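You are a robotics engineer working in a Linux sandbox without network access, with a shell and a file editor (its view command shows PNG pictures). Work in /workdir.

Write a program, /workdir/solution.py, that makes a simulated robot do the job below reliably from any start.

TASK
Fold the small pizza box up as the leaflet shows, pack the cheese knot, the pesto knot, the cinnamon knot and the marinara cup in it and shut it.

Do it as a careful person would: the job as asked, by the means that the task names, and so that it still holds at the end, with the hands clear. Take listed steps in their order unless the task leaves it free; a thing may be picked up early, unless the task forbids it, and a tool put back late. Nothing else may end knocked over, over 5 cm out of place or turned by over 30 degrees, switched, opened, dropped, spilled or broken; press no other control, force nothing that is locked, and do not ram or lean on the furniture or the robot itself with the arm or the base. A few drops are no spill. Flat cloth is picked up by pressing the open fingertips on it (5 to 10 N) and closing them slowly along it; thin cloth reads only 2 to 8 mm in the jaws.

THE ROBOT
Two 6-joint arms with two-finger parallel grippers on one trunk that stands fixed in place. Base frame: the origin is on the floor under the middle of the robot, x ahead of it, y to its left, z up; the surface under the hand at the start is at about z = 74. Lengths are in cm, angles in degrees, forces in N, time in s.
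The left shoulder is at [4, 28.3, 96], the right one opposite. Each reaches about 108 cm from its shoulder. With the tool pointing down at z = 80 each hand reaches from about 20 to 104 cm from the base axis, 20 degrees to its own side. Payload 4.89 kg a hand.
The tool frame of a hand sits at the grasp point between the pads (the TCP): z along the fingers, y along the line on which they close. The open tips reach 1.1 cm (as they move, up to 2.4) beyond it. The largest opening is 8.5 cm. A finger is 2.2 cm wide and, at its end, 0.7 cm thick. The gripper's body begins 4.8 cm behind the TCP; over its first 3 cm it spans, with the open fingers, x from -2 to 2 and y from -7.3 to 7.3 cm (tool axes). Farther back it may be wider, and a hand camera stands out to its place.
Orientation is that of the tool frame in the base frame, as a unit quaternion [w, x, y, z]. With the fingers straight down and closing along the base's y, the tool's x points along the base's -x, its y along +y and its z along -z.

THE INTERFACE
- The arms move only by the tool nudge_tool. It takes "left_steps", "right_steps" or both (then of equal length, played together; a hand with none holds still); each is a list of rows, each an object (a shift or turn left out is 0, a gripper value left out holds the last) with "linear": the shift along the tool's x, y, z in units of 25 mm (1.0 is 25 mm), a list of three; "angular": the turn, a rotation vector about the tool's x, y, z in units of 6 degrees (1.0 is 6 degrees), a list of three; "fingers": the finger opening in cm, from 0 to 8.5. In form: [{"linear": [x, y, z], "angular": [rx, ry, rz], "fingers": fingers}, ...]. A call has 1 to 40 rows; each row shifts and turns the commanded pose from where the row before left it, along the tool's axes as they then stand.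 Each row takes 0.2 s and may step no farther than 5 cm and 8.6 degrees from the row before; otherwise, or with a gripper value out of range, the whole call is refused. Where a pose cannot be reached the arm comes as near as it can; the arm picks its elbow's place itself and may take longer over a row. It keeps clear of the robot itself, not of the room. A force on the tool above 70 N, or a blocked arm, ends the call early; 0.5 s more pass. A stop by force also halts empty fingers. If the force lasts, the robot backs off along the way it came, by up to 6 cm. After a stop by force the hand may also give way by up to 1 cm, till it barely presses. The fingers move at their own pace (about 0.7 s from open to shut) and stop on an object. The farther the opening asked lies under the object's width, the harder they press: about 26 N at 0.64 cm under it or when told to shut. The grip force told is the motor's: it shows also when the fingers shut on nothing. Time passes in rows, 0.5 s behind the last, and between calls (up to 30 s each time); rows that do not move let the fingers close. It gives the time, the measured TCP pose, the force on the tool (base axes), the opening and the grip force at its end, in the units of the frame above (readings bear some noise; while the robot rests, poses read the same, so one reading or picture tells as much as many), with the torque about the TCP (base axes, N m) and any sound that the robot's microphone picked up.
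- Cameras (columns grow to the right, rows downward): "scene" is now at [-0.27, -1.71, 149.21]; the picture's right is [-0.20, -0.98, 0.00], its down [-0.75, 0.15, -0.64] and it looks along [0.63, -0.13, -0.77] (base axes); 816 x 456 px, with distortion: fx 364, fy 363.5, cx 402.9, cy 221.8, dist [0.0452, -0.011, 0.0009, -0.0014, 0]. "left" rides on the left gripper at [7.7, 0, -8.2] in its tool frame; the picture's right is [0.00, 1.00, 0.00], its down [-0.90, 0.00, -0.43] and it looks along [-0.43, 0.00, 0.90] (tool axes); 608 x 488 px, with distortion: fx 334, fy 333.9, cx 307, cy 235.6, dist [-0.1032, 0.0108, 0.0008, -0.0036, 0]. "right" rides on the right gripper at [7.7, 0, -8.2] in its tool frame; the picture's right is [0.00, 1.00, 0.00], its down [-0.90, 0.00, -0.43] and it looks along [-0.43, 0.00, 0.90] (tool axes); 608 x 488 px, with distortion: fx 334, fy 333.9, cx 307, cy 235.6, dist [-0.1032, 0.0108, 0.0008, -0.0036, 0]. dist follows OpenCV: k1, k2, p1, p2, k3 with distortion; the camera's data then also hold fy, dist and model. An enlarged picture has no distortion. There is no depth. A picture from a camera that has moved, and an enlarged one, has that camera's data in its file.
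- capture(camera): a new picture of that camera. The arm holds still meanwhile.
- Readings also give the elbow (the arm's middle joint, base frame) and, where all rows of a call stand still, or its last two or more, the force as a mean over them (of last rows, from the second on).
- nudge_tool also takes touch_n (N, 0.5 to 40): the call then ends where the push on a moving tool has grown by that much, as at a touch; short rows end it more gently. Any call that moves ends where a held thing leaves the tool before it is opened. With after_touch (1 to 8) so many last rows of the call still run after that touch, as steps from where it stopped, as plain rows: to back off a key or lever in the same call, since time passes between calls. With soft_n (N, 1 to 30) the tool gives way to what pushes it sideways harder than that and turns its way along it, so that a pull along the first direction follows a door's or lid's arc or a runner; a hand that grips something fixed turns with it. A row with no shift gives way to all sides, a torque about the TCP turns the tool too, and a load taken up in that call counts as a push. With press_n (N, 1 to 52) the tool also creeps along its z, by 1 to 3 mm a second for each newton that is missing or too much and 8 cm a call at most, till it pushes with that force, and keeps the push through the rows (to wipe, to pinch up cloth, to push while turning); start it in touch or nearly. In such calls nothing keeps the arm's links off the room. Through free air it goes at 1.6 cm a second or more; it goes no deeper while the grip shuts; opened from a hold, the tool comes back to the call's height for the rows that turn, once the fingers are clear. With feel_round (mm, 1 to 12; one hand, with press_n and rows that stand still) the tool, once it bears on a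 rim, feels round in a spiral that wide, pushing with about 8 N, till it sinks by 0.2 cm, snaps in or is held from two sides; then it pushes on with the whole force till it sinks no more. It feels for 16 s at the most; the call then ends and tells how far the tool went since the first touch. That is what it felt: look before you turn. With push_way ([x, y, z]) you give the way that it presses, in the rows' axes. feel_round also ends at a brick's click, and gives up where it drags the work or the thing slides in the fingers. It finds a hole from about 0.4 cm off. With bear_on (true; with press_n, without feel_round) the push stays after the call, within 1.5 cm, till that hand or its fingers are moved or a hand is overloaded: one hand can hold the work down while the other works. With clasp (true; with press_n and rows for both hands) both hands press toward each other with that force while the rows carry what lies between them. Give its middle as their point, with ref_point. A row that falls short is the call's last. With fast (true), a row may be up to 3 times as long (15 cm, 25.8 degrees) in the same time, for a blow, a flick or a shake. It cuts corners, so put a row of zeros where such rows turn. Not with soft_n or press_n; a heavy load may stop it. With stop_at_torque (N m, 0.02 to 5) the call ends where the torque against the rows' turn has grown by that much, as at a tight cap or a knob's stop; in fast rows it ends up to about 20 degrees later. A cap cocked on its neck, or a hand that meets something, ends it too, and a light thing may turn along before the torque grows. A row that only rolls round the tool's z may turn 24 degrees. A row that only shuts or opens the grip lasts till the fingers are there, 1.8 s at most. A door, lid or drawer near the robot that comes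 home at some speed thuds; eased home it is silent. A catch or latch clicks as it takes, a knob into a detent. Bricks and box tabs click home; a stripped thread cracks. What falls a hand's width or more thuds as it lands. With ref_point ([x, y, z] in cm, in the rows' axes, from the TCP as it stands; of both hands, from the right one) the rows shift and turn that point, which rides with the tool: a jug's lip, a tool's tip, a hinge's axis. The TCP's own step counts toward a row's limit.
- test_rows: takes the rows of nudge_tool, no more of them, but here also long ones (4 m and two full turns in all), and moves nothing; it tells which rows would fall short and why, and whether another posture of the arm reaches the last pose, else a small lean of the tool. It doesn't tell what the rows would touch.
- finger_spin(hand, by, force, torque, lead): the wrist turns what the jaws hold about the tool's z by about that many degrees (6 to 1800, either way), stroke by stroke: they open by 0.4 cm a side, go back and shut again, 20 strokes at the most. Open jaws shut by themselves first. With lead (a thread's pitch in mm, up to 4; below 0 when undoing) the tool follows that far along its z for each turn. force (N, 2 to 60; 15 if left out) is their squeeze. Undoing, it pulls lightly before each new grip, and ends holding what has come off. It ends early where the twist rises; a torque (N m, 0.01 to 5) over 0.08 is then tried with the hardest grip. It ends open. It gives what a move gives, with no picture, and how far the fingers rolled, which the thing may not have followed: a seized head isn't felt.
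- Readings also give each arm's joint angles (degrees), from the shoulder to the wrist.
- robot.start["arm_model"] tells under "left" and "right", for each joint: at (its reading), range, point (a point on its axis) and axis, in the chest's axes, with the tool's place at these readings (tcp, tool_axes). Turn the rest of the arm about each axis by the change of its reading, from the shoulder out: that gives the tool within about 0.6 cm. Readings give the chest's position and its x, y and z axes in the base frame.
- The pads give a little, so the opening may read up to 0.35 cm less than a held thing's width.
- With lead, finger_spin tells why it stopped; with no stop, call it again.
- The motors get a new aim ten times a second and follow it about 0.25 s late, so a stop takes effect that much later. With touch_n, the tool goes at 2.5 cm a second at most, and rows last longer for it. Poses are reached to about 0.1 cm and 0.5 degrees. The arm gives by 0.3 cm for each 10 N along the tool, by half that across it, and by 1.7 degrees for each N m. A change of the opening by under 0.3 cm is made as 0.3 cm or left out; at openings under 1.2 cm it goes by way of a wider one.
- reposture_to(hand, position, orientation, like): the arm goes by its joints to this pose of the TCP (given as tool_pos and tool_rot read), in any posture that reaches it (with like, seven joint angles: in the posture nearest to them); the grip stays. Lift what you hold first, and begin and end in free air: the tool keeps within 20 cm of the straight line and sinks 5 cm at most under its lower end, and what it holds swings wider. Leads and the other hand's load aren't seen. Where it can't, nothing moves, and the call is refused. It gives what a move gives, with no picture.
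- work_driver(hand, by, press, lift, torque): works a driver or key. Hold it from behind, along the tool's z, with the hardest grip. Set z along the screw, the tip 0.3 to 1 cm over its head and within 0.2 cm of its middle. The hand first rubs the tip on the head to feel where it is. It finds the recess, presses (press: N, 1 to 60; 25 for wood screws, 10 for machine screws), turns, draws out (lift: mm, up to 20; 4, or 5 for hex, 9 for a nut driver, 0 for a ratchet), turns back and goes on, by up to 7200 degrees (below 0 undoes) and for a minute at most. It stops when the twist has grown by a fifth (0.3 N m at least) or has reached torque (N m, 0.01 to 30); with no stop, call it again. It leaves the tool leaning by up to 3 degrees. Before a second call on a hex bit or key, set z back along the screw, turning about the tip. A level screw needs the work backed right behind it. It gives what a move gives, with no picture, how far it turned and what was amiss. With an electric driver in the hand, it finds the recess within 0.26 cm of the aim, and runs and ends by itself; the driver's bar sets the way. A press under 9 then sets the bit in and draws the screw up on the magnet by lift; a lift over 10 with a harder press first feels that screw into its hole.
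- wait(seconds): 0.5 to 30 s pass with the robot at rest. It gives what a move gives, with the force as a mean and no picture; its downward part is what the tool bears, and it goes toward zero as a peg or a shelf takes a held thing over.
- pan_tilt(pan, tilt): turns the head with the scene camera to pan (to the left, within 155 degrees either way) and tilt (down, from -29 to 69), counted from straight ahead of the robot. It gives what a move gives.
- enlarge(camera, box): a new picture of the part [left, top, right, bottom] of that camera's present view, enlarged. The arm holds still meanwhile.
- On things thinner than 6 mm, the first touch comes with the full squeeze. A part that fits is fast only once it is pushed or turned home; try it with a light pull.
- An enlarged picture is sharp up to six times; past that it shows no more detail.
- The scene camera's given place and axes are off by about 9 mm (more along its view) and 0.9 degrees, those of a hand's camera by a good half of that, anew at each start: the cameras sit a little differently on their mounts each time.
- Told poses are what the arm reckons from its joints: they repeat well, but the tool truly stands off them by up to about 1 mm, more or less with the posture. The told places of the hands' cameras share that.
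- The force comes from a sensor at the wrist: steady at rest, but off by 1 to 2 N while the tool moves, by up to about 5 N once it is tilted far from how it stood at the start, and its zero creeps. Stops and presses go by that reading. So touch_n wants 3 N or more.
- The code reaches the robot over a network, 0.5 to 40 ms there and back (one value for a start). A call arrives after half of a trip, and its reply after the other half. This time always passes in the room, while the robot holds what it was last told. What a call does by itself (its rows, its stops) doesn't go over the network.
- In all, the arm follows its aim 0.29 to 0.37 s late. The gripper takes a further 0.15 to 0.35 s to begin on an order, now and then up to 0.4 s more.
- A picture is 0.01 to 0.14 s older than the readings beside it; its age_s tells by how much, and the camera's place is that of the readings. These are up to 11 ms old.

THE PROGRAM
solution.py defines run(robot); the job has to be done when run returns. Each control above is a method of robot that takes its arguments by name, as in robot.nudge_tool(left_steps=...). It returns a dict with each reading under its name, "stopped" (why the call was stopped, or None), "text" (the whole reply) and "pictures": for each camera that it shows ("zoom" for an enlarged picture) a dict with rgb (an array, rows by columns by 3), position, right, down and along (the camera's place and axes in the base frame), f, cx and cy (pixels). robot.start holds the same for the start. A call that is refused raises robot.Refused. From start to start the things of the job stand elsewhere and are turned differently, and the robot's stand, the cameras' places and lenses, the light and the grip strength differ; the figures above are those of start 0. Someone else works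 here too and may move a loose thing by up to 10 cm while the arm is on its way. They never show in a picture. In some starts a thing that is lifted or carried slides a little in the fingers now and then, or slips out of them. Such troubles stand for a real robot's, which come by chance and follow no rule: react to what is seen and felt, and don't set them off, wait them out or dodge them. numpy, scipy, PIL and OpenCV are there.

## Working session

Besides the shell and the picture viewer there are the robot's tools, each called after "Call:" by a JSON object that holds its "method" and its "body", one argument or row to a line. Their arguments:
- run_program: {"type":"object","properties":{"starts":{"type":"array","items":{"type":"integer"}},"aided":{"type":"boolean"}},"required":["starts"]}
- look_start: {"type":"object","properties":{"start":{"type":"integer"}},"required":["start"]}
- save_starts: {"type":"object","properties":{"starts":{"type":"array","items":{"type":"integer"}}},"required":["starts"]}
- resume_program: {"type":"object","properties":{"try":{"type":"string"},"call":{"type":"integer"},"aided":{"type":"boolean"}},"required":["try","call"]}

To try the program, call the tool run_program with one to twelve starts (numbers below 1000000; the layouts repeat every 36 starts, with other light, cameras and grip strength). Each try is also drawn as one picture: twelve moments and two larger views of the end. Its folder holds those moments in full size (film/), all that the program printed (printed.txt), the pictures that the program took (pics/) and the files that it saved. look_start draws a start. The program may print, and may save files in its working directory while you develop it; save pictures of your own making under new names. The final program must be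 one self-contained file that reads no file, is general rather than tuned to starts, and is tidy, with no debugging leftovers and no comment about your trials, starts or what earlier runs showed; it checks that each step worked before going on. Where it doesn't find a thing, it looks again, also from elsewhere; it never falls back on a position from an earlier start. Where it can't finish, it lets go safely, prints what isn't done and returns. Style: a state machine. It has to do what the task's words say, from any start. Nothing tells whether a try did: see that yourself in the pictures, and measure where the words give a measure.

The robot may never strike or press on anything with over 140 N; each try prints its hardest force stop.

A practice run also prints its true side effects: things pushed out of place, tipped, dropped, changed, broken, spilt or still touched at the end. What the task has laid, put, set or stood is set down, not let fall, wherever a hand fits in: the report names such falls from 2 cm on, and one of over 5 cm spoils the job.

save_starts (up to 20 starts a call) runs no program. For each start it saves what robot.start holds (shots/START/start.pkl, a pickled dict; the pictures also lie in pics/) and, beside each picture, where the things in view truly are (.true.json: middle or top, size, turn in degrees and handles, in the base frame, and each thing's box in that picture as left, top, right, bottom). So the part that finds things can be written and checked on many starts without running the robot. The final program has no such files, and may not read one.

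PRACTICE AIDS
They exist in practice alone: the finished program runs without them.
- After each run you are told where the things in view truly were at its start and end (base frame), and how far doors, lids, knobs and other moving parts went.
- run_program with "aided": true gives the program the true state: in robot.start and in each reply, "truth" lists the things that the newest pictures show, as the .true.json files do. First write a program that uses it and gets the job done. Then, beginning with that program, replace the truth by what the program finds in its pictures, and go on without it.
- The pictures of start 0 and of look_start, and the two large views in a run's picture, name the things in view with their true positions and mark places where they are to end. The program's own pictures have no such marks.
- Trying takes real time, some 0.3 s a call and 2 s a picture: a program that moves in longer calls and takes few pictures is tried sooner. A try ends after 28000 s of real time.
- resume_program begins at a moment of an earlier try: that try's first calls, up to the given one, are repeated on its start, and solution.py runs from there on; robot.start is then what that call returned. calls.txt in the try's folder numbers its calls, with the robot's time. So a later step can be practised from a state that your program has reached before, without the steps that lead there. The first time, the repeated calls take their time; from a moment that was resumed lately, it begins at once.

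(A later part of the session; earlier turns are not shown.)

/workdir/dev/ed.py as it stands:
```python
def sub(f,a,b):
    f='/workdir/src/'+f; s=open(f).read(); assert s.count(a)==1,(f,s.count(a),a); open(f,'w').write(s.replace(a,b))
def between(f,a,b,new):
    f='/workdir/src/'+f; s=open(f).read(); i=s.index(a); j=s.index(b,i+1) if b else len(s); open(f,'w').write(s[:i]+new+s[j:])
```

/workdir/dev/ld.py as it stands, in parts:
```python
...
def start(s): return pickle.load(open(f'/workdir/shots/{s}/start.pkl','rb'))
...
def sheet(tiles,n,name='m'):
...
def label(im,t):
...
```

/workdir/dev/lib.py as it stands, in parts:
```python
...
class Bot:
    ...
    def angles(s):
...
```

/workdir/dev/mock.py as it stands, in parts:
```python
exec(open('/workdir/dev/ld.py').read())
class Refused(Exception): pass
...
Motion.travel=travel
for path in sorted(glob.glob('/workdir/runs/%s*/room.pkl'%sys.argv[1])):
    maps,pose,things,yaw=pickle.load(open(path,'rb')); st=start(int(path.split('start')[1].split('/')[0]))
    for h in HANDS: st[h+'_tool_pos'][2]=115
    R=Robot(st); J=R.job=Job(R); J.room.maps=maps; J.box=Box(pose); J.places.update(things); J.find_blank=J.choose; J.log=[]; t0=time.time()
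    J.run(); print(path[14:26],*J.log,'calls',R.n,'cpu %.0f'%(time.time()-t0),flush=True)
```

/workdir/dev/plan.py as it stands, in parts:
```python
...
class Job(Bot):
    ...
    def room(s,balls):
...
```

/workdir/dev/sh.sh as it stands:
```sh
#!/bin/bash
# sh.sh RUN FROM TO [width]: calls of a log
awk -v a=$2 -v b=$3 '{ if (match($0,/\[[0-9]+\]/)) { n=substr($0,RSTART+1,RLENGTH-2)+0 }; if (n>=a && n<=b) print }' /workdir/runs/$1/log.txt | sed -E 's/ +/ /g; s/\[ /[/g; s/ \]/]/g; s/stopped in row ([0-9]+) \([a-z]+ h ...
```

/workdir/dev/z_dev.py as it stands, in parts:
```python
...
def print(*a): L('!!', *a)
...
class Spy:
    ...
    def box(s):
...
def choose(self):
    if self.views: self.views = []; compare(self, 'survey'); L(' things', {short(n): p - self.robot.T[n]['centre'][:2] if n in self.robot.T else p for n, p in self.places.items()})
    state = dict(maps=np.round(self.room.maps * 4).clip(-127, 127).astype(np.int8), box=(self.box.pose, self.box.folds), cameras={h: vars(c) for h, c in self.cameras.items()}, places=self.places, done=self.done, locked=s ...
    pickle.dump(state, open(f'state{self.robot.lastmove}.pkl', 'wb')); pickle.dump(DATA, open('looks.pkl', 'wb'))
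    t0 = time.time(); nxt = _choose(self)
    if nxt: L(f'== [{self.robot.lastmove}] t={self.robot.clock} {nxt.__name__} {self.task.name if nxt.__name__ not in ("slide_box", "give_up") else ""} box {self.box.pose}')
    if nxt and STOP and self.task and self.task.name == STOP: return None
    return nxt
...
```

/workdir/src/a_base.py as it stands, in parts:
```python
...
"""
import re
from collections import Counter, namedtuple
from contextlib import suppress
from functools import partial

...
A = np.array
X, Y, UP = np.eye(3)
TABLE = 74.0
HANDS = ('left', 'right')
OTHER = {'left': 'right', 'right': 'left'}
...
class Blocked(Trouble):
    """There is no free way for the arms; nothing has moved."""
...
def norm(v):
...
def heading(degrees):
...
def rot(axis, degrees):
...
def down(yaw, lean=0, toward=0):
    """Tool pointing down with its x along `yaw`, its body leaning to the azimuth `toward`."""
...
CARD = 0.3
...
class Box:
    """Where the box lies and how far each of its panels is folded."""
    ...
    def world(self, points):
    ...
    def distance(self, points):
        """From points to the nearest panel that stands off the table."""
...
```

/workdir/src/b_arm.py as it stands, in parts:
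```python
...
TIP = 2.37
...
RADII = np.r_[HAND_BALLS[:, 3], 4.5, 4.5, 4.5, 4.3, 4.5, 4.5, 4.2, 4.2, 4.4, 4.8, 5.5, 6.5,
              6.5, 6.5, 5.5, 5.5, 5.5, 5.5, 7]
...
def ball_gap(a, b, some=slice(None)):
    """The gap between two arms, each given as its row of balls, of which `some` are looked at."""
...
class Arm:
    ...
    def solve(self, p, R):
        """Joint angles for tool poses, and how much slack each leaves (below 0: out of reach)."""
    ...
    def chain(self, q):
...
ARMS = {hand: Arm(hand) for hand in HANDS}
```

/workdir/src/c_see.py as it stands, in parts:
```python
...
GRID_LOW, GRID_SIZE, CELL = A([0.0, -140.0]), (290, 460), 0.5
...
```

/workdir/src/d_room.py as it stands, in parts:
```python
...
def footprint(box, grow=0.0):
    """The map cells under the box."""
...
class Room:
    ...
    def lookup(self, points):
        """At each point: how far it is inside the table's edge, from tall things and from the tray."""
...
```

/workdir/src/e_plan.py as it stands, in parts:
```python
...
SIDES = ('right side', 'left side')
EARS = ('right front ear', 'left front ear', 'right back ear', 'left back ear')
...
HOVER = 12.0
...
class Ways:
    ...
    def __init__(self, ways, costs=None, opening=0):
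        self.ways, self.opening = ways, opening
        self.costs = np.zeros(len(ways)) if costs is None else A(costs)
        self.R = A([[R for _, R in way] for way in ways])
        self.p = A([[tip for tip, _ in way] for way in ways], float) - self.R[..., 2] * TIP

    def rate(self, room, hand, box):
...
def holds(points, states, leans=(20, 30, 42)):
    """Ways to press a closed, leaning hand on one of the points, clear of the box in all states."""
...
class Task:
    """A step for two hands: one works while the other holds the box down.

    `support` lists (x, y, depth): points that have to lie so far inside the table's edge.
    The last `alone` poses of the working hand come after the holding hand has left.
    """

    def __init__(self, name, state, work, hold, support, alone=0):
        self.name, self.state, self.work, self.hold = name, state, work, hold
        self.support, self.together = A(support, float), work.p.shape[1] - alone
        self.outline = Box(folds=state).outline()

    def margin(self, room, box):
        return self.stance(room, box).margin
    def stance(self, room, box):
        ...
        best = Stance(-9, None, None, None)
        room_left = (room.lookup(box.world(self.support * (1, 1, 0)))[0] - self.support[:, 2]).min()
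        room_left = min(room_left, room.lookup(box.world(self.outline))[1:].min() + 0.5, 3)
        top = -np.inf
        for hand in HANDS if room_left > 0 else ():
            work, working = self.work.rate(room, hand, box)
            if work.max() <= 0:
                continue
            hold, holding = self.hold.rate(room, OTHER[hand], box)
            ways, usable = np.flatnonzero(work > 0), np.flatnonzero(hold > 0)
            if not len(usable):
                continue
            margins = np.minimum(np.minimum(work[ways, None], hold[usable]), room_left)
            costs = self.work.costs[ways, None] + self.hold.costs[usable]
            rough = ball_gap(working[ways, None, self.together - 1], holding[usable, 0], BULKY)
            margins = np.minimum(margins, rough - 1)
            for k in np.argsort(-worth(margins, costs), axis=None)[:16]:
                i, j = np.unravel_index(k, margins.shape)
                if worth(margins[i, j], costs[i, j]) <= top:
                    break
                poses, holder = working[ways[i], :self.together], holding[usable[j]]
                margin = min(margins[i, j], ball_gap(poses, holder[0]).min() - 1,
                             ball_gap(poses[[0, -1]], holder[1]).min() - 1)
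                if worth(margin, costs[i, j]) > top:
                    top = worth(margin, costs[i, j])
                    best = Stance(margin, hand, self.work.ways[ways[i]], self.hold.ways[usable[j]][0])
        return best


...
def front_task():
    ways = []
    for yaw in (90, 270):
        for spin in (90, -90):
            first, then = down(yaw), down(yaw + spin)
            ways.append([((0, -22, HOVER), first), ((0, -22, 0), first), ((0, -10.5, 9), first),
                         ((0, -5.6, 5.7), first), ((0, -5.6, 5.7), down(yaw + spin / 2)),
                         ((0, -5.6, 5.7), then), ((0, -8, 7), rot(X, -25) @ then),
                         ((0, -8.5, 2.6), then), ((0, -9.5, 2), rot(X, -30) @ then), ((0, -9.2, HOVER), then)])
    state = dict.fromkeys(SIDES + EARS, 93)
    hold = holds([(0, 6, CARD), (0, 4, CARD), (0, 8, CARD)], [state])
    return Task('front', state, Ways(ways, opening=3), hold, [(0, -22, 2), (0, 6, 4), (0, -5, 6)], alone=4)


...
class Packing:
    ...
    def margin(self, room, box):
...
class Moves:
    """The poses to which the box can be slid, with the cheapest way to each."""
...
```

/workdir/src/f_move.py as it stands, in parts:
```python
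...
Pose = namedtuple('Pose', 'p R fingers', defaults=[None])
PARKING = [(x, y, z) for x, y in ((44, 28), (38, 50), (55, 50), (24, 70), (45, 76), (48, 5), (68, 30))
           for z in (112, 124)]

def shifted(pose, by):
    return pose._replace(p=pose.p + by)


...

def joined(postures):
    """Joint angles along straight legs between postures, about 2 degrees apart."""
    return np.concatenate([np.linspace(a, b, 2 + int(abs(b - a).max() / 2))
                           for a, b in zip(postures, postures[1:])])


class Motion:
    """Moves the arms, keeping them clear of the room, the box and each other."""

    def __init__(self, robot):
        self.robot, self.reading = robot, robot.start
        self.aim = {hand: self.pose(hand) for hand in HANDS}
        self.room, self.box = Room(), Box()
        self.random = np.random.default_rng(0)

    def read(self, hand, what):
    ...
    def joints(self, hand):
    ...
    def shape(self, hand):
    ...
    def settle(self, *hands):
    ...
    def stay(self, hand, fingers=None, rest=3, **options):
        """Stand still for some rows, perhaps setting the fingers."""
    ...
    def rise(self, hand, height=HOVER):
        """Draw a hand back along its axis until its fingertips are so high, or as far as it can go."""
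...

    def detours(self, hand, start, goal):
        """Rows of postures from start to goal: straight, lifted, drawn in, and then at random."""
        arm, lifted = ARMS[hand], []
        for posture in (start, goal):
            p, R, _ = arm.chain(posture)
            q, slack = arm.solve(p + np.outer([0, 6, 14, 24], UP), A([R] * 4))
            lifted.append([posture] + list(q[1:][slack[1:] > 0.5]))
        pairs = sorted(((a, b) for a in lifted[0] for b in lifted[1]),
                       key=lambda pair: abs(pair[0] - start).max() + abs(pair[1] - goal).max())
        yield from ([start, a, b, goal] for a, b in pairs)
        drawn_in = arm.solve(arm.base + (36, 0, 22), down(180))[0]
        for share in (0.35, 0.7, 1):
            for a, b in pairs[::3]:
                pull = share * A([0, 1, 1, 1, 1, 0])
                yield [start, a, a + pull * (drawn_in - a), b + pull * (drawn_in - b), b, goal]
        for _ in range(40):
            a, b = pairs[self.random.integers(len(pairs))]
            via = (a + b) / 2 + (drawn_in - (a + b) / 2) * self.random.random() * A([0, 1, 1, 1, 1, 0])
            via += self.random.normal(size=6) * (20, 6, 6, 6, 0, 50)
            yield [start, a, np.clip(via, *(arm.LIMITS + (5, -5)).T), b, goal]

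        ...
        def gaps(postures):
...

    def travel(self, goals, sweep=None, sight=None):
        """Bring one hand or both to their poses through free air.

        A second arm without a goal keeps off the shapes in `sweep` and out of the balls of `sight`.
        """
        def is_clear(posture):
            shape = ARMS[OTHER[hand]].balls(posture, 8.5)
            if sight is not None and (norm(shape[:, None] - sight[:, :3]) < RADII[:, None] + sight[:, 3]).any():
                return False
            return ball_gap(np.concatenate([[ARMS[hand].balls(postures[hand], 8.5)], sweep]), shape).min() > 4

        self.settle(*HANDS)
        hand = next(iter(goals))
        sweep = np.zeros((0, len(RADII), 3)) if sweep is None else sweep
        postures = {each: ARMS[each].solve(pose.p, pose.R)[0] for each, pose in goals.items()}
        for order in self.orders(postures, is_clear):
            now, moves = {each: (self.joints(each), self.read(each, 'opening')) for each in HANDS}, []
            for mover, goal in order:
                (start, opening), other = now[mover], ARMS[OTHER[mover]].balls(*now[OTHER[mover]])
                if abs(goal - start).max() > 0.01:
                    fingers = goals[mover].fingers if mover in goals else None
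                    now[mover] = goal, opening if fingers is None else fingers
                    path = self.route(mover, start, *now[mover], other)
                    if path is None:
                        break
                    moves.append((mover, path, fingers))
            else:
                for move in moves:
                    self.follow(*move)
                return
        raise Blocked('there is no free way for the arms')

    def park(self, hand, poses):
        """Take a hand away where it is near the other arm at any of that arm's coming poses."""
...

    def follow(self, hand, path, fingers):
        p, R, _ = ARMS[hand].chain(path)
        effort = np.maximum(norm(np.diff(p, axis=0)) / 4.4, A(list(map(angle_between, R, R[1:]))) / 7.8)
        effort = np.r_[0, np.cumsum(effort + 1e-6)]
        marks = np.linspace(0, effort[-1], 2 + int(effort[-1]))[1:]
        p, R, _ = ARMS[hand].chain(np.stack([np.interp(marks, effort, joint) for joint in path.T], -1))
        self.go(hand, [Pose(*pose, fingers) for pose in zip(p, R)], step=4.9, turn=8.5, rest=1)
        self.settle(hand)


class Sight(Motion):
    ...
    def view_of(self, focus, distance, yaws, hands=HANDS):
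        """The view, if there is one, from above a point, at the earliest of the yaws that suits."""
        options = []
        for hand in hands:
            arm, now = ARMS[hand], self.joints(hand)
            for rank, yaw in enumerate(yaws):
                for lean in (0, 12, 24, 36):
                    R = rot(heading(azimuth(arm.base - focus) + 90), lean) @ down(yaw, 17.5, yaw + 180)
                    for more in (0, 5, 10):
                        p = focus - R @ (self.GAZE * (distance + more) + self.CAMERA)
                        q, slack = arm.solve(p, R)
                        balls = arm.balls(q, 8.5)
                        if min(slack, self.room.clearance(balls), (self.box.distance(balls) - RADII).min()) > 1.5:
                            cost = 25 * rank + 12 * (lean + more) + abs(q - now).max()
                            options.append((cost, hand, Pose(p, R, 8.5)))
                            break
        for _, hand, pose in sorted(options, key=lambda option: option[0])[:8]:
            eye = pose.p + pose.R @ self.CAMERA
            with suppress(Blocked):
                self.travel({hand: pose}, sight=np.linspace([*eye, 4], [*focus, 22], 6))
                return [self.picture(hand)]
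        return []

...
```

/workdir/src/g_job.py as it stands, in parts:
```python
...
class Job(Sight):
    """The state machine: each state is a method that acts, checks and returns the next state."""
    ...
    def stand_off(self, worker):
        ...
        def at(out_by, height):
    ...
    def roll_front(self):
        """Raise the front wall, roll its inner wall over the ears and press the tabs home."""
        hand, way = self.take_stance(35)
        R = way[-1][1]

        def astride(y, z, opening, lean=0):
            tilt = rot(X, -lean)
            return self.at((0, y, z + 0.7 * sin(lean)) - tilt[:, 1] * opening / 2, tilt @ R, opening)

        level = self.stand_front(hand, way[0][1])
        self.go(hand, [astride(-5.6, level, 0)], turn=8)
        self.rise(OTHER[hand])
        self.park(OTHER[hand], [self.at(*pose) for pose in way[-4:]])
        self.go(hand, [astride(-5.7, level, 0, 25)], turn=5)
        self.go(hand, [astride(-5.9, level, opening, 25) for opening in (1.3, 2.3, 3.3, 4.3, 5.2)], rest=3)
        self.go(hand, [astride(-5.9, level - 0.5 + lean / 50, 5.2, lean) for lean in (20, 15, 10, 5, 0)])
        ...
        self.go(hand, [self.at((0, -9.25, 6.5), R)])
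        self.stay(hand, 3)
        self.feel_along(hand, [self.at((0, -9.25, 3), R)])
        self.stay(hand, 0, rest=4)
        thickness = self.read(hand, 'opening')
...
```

```bash
cd /workdir && cat >> dev/ld.py <<'E'
def job_at(run,k):
    """A Job in the state saved at call k, with the arms where calls.txt / log say"""
    s=pickle.load(open(f'/workdir/runs/{run}/state{k}.pkl','rb'))
    class R: start=s.get('reading') or {h+'_'+w:v for h in HANDS for w,v in (('tool_pos',[50,20*ARMS[h].side,110]),('tool_rot',[0,0,1,0]),('opening',8.5))}
    job=Job(R); job.room.maps=s['maps'].astype(np.float32)/4; job.box=Box(*s['box']); job.places.update(s['places']); job.done,job.locked=s['done'],s['locked']
    return job
def room_picture(job,k=2):
    m=job.room.maps; im=np.zeros(GRID_SIZE+(3,),np.uint8); im[m[...,0]>0]=150; im[m[...,1]<=0]=(200,60,60); im[m[...,2]<=0]=(60,60,200); im[footprint(job.box)]=(200,170,100)
    im=cv2.resize(im,None,fx=k,fy=k,interpolation=cv2.INTER_NEAREST)
    for h,c in zip(HANDS,((0,255,0),(255,255,0))):
        for b,r in zip(job.shape(h),RADII): cv2.circle(im,[int(v) for v in ((b[:2]-GRID_LOW)/CELL*k)[::-1]],int(r/CELL*k),c,1)
    return np.ascontiguousarray(im[::-1,::-1])
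E
sed -i "s/done=self.done, locked=self.locked)/done=self.done, locked=self.locked, reading={k: v for k, v in self.reading.items() if k.startswith(('left_', 'right_'))})/" dev/z_dev.py
dev/sh.sh 044_start2 270 277 120 '[A-Z]+' | head; tail -4 runs/044_start2/calls.txt | cut -c1-300; ls runs/044_start2/pics | tail -4
```

```text
 [270] l n9 tip [6.86 29.02 1.39] F [2.1 -2.04 3.3] | [47.4 -63.1 25.]
 [271] l n7 tip [11.96 29.04 4.07] F [-0.7 -0.44 -0.1] | [47.4 -63.1 25.]
 [272] l n5 tip [11.9 29.06 12.04] F [-0.2 -0.33 -0.7] | [47.4 -63.1 25.]
 [273] r n5 tip [-2.61 21.99 1.86] F [0.1 -0.08 1.] | [47.5 -63. 25.]
 [274] r n6 tip [-4.55 18.56 12.39] F [0.2 -0.21 0.8] | [47.5 -63. 25.]
 [275] r n23 tip [24.22 53.06 47.49] F [0.4 -0.74 0.4] | [47.5 -63. 25.]
 [276] l n6 tip [-3.65 24.11 25.62] F [-0.3 0.5 -1.1] op 8.53 gf 0.0 | [47.5 -63. 25.]
 ~ [277] inspect err [0.26 -0.07 0.07] RW 94/93
 ~ judge right wing ok
== [276] slide_box box [47.76 -62.95 -334.93]
274 635.4 s nudge_tool
275 640.8 s nudge_tool
276 643.6 s nudge_tool
277 643.6 s capture
305_left.json
305_left.png
324_left.json
324_left.png
```

View /workdir/runs/044_start2/film.png

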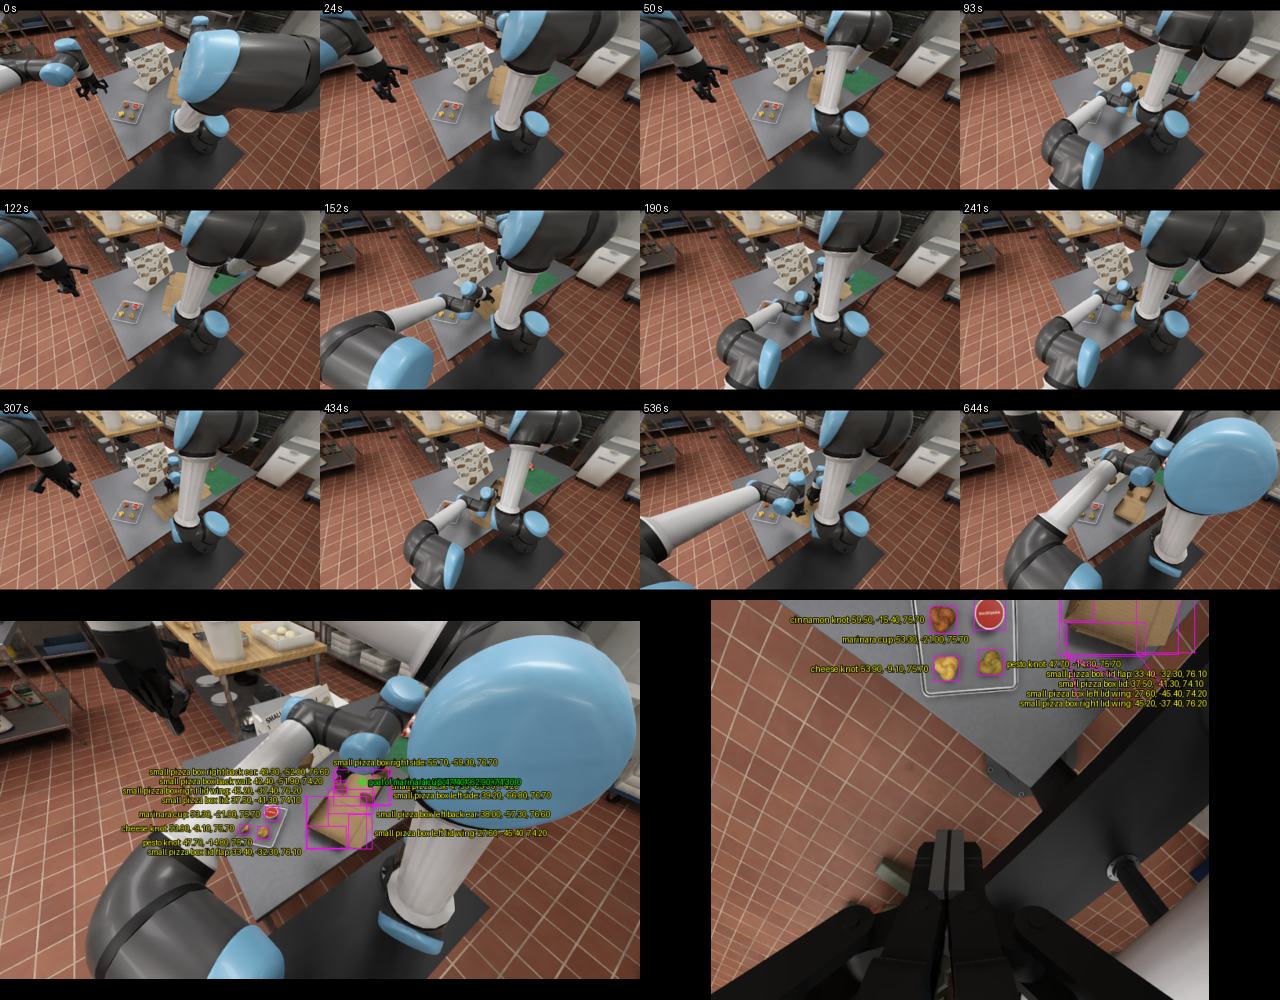

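```bash
cd /workdir && cat > /tmp/e.py <<'E'
exec(open('/workdir/dev/ed.py').read())
sub('a_base.py',"import re\n","import heapq\nimport re\n")
sub('a_base.py',"from functools import partial","from functools import lru_cache, partial")
between('f_move.py',"PARKING = [","def shifted","\n\n")
between('f_move.py',"def joined(","class Motion",'''def waypoints(hand, ends):
    """The given postures of an arm, the same lifted, and high ones all round in which it may wait."""
    arm = ARMS[hand]
    p, R, _ = arm.chain(A(ends))
    lifted, slack = arm.solve(p[:, None] + np.outer([6, 14, 24], UP), np.stack([R] * 3, 1))
    places = A([arm.base + out * heading(swing * arm.side) + up * UP for swing in range(-50, 80, 25)
                for out, up in ((36, 18), (52, 18), (42, 34))])
    waiting = arm.solve(places, A([down(180)] * len(places)))[0]
    waiting[:, 5] = np.resize(np.clip(A(ends)[:, 5], -120, 120), len(places))
    return np.concatenate([ends, lifted[slack > 0.5], waiting])


class Routes:
    """Free ways for both arms, moved one at a time along straight lines of their joint angles."""
    WIDE = 2.5

    def __init__(self, room, box, ends, openings):
        self.room, self.box, self.openings = room, box, openings
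        self.postures = [waypoints(hand, ends[hand]) for hand in HANDS]
        self.shapes = [ARMS[hand].balls(q, openings[hand]) for hand, q in zip(HANDS, self.postures)]
        self.efforts = [(abs(q[:, None] - q) * (1.3, 1.3, 1, 1, 1, 0.8)).max(-1) for q in self.postures]
        left, right = map(self.clearance, self.shapes)
        self.gaps = np.minimum(np.minimum.outer(left, right), ball_gap(self.shapes[0][:, None], self.shapes[1]) - 1)
        self.leg = lru_cache(None)(self.leg)

    def clearance(self, balls):
        return np.min([self.room.clearance(balls), (self.box.distance(balls) - RADII).min(-1),
                       balls[:, 0, 2] - TABLE - 6], 0)

    def leg(self, arm, a, b):
        a, b = self.postures[arm][[a, b]]
        path = np.linspace(a, b, 2 + int(abs(b - a).max() / 2.5))
        balls = ARMS[HANDS[arm]].balls(path, self.openings[HANDS[arm]])
        return path, balls, self.clearance(balls), abs(path - a)[:, :5].max(1) * 0.1

    def is_free(self, arm, before, after):
        """Whether one arm's move keeps wide of everything, but for its ends."""
        _, balls, clearance, along = self.leg(arm, before[arm], after[arm])
        least = np.minimum(np.minimum(self.gaps[before] + along, self.gaps[after] + along[::-1]) - 0.4, self.WIDE)
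        return (clearance > least).all() and (ball_gap(balls, self.shapes[1 - arm][before[1 - arm]]) - 1 > least).all()

    def search(self, wanted):
        """The cheapest moves, as (hand, joint angles), from the first postures to a wanted pair."""
        wanted = np.argwhere(wanted & (self.gaps > min(-0.5, self.gaps[0, 0])))
        if not len(wanted):
            return None
        usable = self.gaps >= min(self.WIDE, self.gaps[0, 0], self.gaps[tuple(wanted.T)].max()) - 0.4
        left = np.min([np.add.outer(self.efforts[0][i], self.efforts[1][j]) for i, j in wanted], 0)
        queue, came = [(0, 0, (0, 0), None, 0)], {}
        for _ in range(2500):
            if not queue:
                break
            _, cost, pair, before, arm = heapq.heappop(queue)
            if pair in came or (before and not self.is_free(arm, before, pair)):
                continue
            came[pair] = before, arm
            if left[pair] == 0:
                moves = []
                while came[pair][0]:
                    (before, arm), after = came[pair], pair
                    moves.insert(0, (HANDS[arm], self.leg(arm, before[arm], after[arm])[0]))
                    pair = before
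                return moves
            for arm in (0, 1):
                for k, effort in enumerate(self.efforts[arm][pair[arm]] + 8):
                    after = (pair[0], k) if arm else (k, pair[1])
                    if usable[after] and after not in came:
                        heapq.heappush(queue, (cost + effort + 1.3 * left[after], cost + effort, after, pair, arm))
        return None


''')
between('f_move.py',"    def detours(","    def follow(",'''    def travel(self, goals, sweep=None, sight=None):
        """Bring one hand or both to their poses through free air.

        A second arm without a goal keeps off the shapes in `sweep` and out of the balls of `sight`.
        """
        self.settle(*HANDS)
        ends = {hand: [self.joints(hand)] for hand in HANDS}
        openings = {hand: self.read(hand, 'opening') for hand in HANDS}
        for hand, pose in goals.items():
            ends[hand].append(ARMS[hand].solve(pose.p, pose.R)[0])
            openings[hand] = pose.fingers
        routes, wanted = Routes(self.room, self.box, ends, openings), []
        for hand, shapes, others in zip(HANDS, routes.shapes, routes.shapes[::-1]):
            if hand in goals:
                wanted.append(np.arange(len(shapes)) == 1)
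                continue
            fine = ball_gap(shapes[:, None], others[1:2] if sweep is None else np.r_[others[1:2], sweep]).min(1) > 4
            if sight is not None:
                fine &= (norm(shapes[:, :, None] - sight[:, :3]) > RADII[:, None] + sight[:, 3]).all((1, 2))
            wanted.append(fine)
        moves = routes.search(np.outer(*wanted))
        if moves is None:
            raise Blocked('there is no free way for the arms')
        for hand, legs in groupby(moves, lambda move: move[0]):
            self.follow(hand, np.concatenate([path for _, path in legs]), goals[hand].fingers if hand in goals else None)

''')
sub('a_base.py',"lru_cache, partial\n","lru_cache, partial\nfrom itertools import groupby\n")
sub('f_move.py',"        self.random = np.random.default_rng(0)\n","")
sub('f_move.py',"cost = 25 * rank + 12 * (lean + more) + abs(q - now).max()","cost = 25 * rank + 12 * (lean + more) + abs(q - now).max() + 2 * norm(p - arm.base)")
# holder's point must be on the table; holder stays through the roll
sub('e_plan.py',"""            hold, holding = self.hold.rate(room, OTHER[hand], box)
""","""            hold, holding = self.hold.rate(room, OTHER[hand], box)
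            hold = np.minimum(hold, room.lookup(box.world(self.hold.tips[:, 0]))[0] - 3)
""")
sub('e_plan.py',"""        self.p = A([[tip for tip, _ in way] for way in ways], float) - self.R[..., 2] * TIP
""","""        self.tips = A([[tip for tip, _ in way] for way in ways], float)
        self.p = self.tips - self.R[..., 2] * TIP
""")
sub('e_plan.py',"""    The last `alone` poses of the working hand come after the holding hand has left.
""","")
sub('e_plan.py',"hold, support, alone=0):","hold, support):")
sub('e_plan.py',"self.support, self.together = A(support, float), work.p.shape[1] - alone","self.support = A(support, float)")
sub('e_plan.py',"working[ways, None, self.together - 1]","working[ways, None, -1]")
sub('e_plan.py',"working[ways[i], :self.together]","working[ways[i]]")
sub('e_plan.py',", alone=4)",")")
sub('e_plan.py',"((0, -8.5, 2.6), then), ((0, -9.5, 2), rot(X, -30) @ then), ((0, -9.2, HOVER), then)])","((0, -8.5, 2.6), then), ((0, -9.2, HOVER), then), ((0, -9.5, 2), rot(X, -30) @ then)])")
sub('g_job.py',"        R = way[-1][1]\n\n        def astride","        R = way[-2][1]\n\n        def astride")
sub('g_job.py',"""        self.rise(OTHER[hand])
        self.park(OTHER[hand], [self.at(*pose) for pose in way[-4:]])
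""","")
sub('g_job.py',"""        self.stay(hand, 3)
        self.rise(hand)
        locked""","""        self.stay(hand, 3)
        self.stand_off(hand)
        locked""")
E
python3 /tmp/e.py; python3 - <<'E'
s=open('/workdir/dev/mock.py').read()
s=s.replace("for path in sorted(glob.glob('/workdir/runs/%s*/room.pkl'%sys.argv[1])):\n    maps,pose,things,yaw=pickle.load(open(path,'rb')); st=start(int(path.split('start')[1].split('/')[0]))\n",
'''def rooms(pat):
    for d in sorted(glob.glob('/workdir/runs/%s*'%pat)):
        if os.path.exists(d+'/room.pkl'): yield d,pickle.load(open(d+'/room.pkl','rb'))[:3]
        elif glob.glob(d+'/state*.pkl'):
            s=pickle.load(open(min(glob.glob(d+'/state*.pkl'),key=lambda p:int(p.split('state')[1][:-4])),'rb')); yield d,(s['maps'].astype(np.float32)/4,s['box'][0],s['places'])
def one(item):
    path,(maps,pose,things)=item; st=start(0)
''').replace("path[14:26]","path[14:]")
s+='''import multiprocessing as mp
with mp.Pool(int(os.environ.get('J',os.cpu_count()))) as P: P.map(one,[r for p in sys.argv[1:] for r in rooms(p)],1)
'''
open('/workdir/dev/mock.py','w').write(s)
E
nproc; time OMP_NUM_THREADS=1 python3 dev/mock.py 039 044 2>&1 | cut -c1-330 | tail -40
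```

```text
2
slide box: there is no place for the next step
slide box: there is no place for the next step
slide box: there is no place for the next step
slide box: there is no place for the next step
slide box: there is no place for the next step
slide box: there is no place for the next step
slide box: there is no place for the next step
Not done: front, right wing, left wing, flap, lift, raise, cheese knot, pesto knot, cinnamon knot, marinara cup, shut
039_start30 SLIDE@0 ls@18 SLIDE@66 rs@83 rbe@126 SLIDE@158 rfe@189 lfe@228 lbe@262 SLIDE@293 SLIDE@294 SLIDE@295 SLIDE@295 SLIDE@296 SLIDE@297 SLIDE@298 SLIDE@299 SLIDE@300 SLIDE@301 SLIDE@302 SLIDE@303 SLIDE@304 SLIDE@304 SLIDE@305 calls 130 cpu 18
   BAD lift right slack -1.1 gap 6.9 [-0.   33.1   1.95] ['mapstar', 'one', 'run', 'lift_lid', 'go', 'go_together']
   BAD lift right slack -1.1 gap 6.9 [-0.   33.1   1.95] ['mapstar', 'one', 'run', 'lift_lid', 'go', 'go_together']
   BAD lift right slack -1.1 gap 6.9 [-0.   33.1   1.95] ['mapstar', 'one', 'run', 'lift_lid', 'go', 'go_together']
   BAD lift right slack -1.1 gap 6.9 [-0.   33.1   1.95] ['mapstar', 'one', 'run', 'lift_lid', 'go', 'go_together']
   BAD lift right slack -1.1 gap 6.9 [ 0.   20.13 21.45] ['mapstar', 'one', 'run', 'lift_lid', 'go', 'go_together']
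044_start13 SLIDE@0 rs@16 SLIDE@63 ls@85 lfe@134 rbe@171 rfe@209 lbe@249 f@285 f@362 SLIDE@405 rw@431 lw@474 l@516 r@550 ck@584 pk@606 ck@634 mc@661 SLIDE@690 s@710 calls 318 cpu 6
044_start2 SLIDE@0 rs@18 SLIDE@67 ls@84 lbe@129 rbe@165 SLIDE@203 rfe@236 lfe@269 f@305 rw@380 f@424 SLIDE@466 lw@482 SLIDE@532 l@555 r@583 ck@621 pk@651 ck@678 mc@704 s@729 calls 321 cpu 6
   BAD lift left slack -0.8 gap 3.0 [-0.   33.1   1.95] ['mapstar', 'one', 'run', 'lift_lid', 'go', 'go_together']
   BAD lift left slack -0.8 gap 3.0 [-0.   33.1   1.95] ['mapstar', 'one', 'run', 'lift_lid', 'go', 'go_together']
   BAD lift left slack -0.8 gap 3.0 [-0.   33.1   1.95] ['mapstar', 'one', 'run', 'lift_lid', 'go', 'go_together']
   BAD lift left slack -0.8 gap 3.0 [-0.   33.1   1.95] ['mapstar', 'one', 'run', 'lift_lid', 'go', 'go_together']
   BAD lift left slack -0.8 gap 3.0 [-0.   20.13 21.45] ['mapstar', 'one', 'run', 'lift_lid', 'go', 'go_together']
044_start29 ls@0 SLIDE@50 rs@67 lfe@119 rbe@158 lbe@198 SLIDE@236 rfe@253 f@290 lw@366 f@412 SLIDE@458 rw@478 l@519 r@548 SLIDE@581 ck@603 pk@636 ck@666 mc@696 s@728 calls 325 cpu 11
044_start4 rs@0 SLIDE@47 ls@62 rbe@106 lbe@142 rfe@177 lfe@216 SLIDE@255 f@283 rw@361 f@404 SLIDE@449 lw@483 l@528 r@556 ck@594 pk@623 ck@650 mc@681 s@708 calls 314 cpu 5
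slide box: there is no place for the next step
slide box: there is no place for the next step
slide box: there is no place for the next step
slide box: there is no place for the next step
slide box: there is no place for the next step
slide box: there is no place for the next step
slide box: there is no place for the next step
slide box: there is no place for the next step
slide box: there is no place for the next step
slide box: there is no place for the next step
slide box: there is no place for the next step
slide box: there is no place for the next step
slide box: there is no place for the next step
slide box: there is no place for the next step
slide box: there is no place for the next step
Not done: front, right wing, left wing, flap, lift, raise, cheese knot, pesto knot, cinnamon knot, marinara cup, shut
044_start30 SLIDE@0 ls@18 SLIDE@66 rs@83 rbe@126 SLIDE@158 rfe@190 lfe@229 lbe@263 SLIDE@293 SLIDE@294 SLIDE@295 SLIDE@296 SLIDE@297 SLIDE@298 SLIDE@299 SLIDE@300 SLIDE@301 SLIDE@301 SLIDE@302 SLIDE@303 SLIDE@304 SLIDE@305 SLIDE@306 calls 130 cpu 18
real	0m55.848s
user	1m40.852s
sys	0m1.101s
```

```bash
cd /workdir && cat > /tmp/d.py <<'E'
exec(open('/workdir/dev/ld.py').read())
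tiles=[]
for run,k in (('044_start30',184),('044_start2',174),('044_start4',105),('044_start29',166)):
    J=job_at(run,k); tiles.append(label(room_picture(J,1)[60:280,60:420].repeat(2,0).repeat(2,1),run))
sheet(tiles,2)
J=job_at('044_start30',184)
def ft(points,leans=(20,30,42),tilt=30):
    t=front_task(); t.hold=holds([(*p,CARD) for p in points],[dict.fromkeys(SIDES+EARS,93)],leans); return t
for run,k in (('044_start30',184),('044_start2',174),('044_start4',105),('044_start29',166)):
  J=job_at(run,k); M=Moves(J.room,J.box,True); nodes=np.flatnonzero(np.isfinite(M.costs)&M.coarse)
  for pts in ([(0,6),(0,4),(0,8)],[(0,6),(0,8),(5,6),(-5,6)],[(0,6),(0,12),(0,18)],[(0,24),(0,30)]):
    t=ft(pts); m=A([t.margin(J.room,J.box.at(M.poses[n])) for n in nodes]); print(run,pts,len(nodes),(m>.7).sum(),(m>1.5).sum(),m.max().round(1))
E
python3 /tmp/d.py
```

```text
044_start30 [(0, 6), (0, 4), (0, 8)] 133 0 0 -2.0
044_start30 [(0, 6), (0, 8), (5, 6), (-5, 6)] 133 0 0 -2.0
044_start30 [(0, 6), (0, 12), (0, 18)] 133 12 10 3.0
044_start30 [(0, 24), (0, 30)] 133 24 23 3.0
044_start2 [(0, 6), (0, 4), (0, 8)] 236 4 0 1.3
044_start2 [(0, 6), (0, 8), (5, 6), (-5, 6)] 236 4 0 1.3
044_start2 [(0, 6), (0, 12), (0, 18)] 236 19 15 3.0
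044_start2 [(0, 24), (0, 30)] 236 35 32 3.0
044_start4 [(0, 6), (0, 4), (0, 8)] 280 28 20 2.9
044_start4 [(0, 6), (0, 8), (5, 6), (-5, 6)] 280 28 20 2.9
044_start4 [(0, 6), (0, 12), (0, 18)] 280 38 36 3.0
044_start4 [(0, 24), (0, 30)] 280 28 27 3.0
044_start29 [(0, 6), (0, 4), (0, 8)] 292 25 22 3.0
044_start29 [(0, 6), (0, 8), (5, 6), (-5, 6)] 292 25 22 3.0
044_start29 [(0, 6), (0, 12), (0, 18)] 292 31 25 3.0
044_start29 [(0, 24), (0, 30)] 292 22 19 3.0
```

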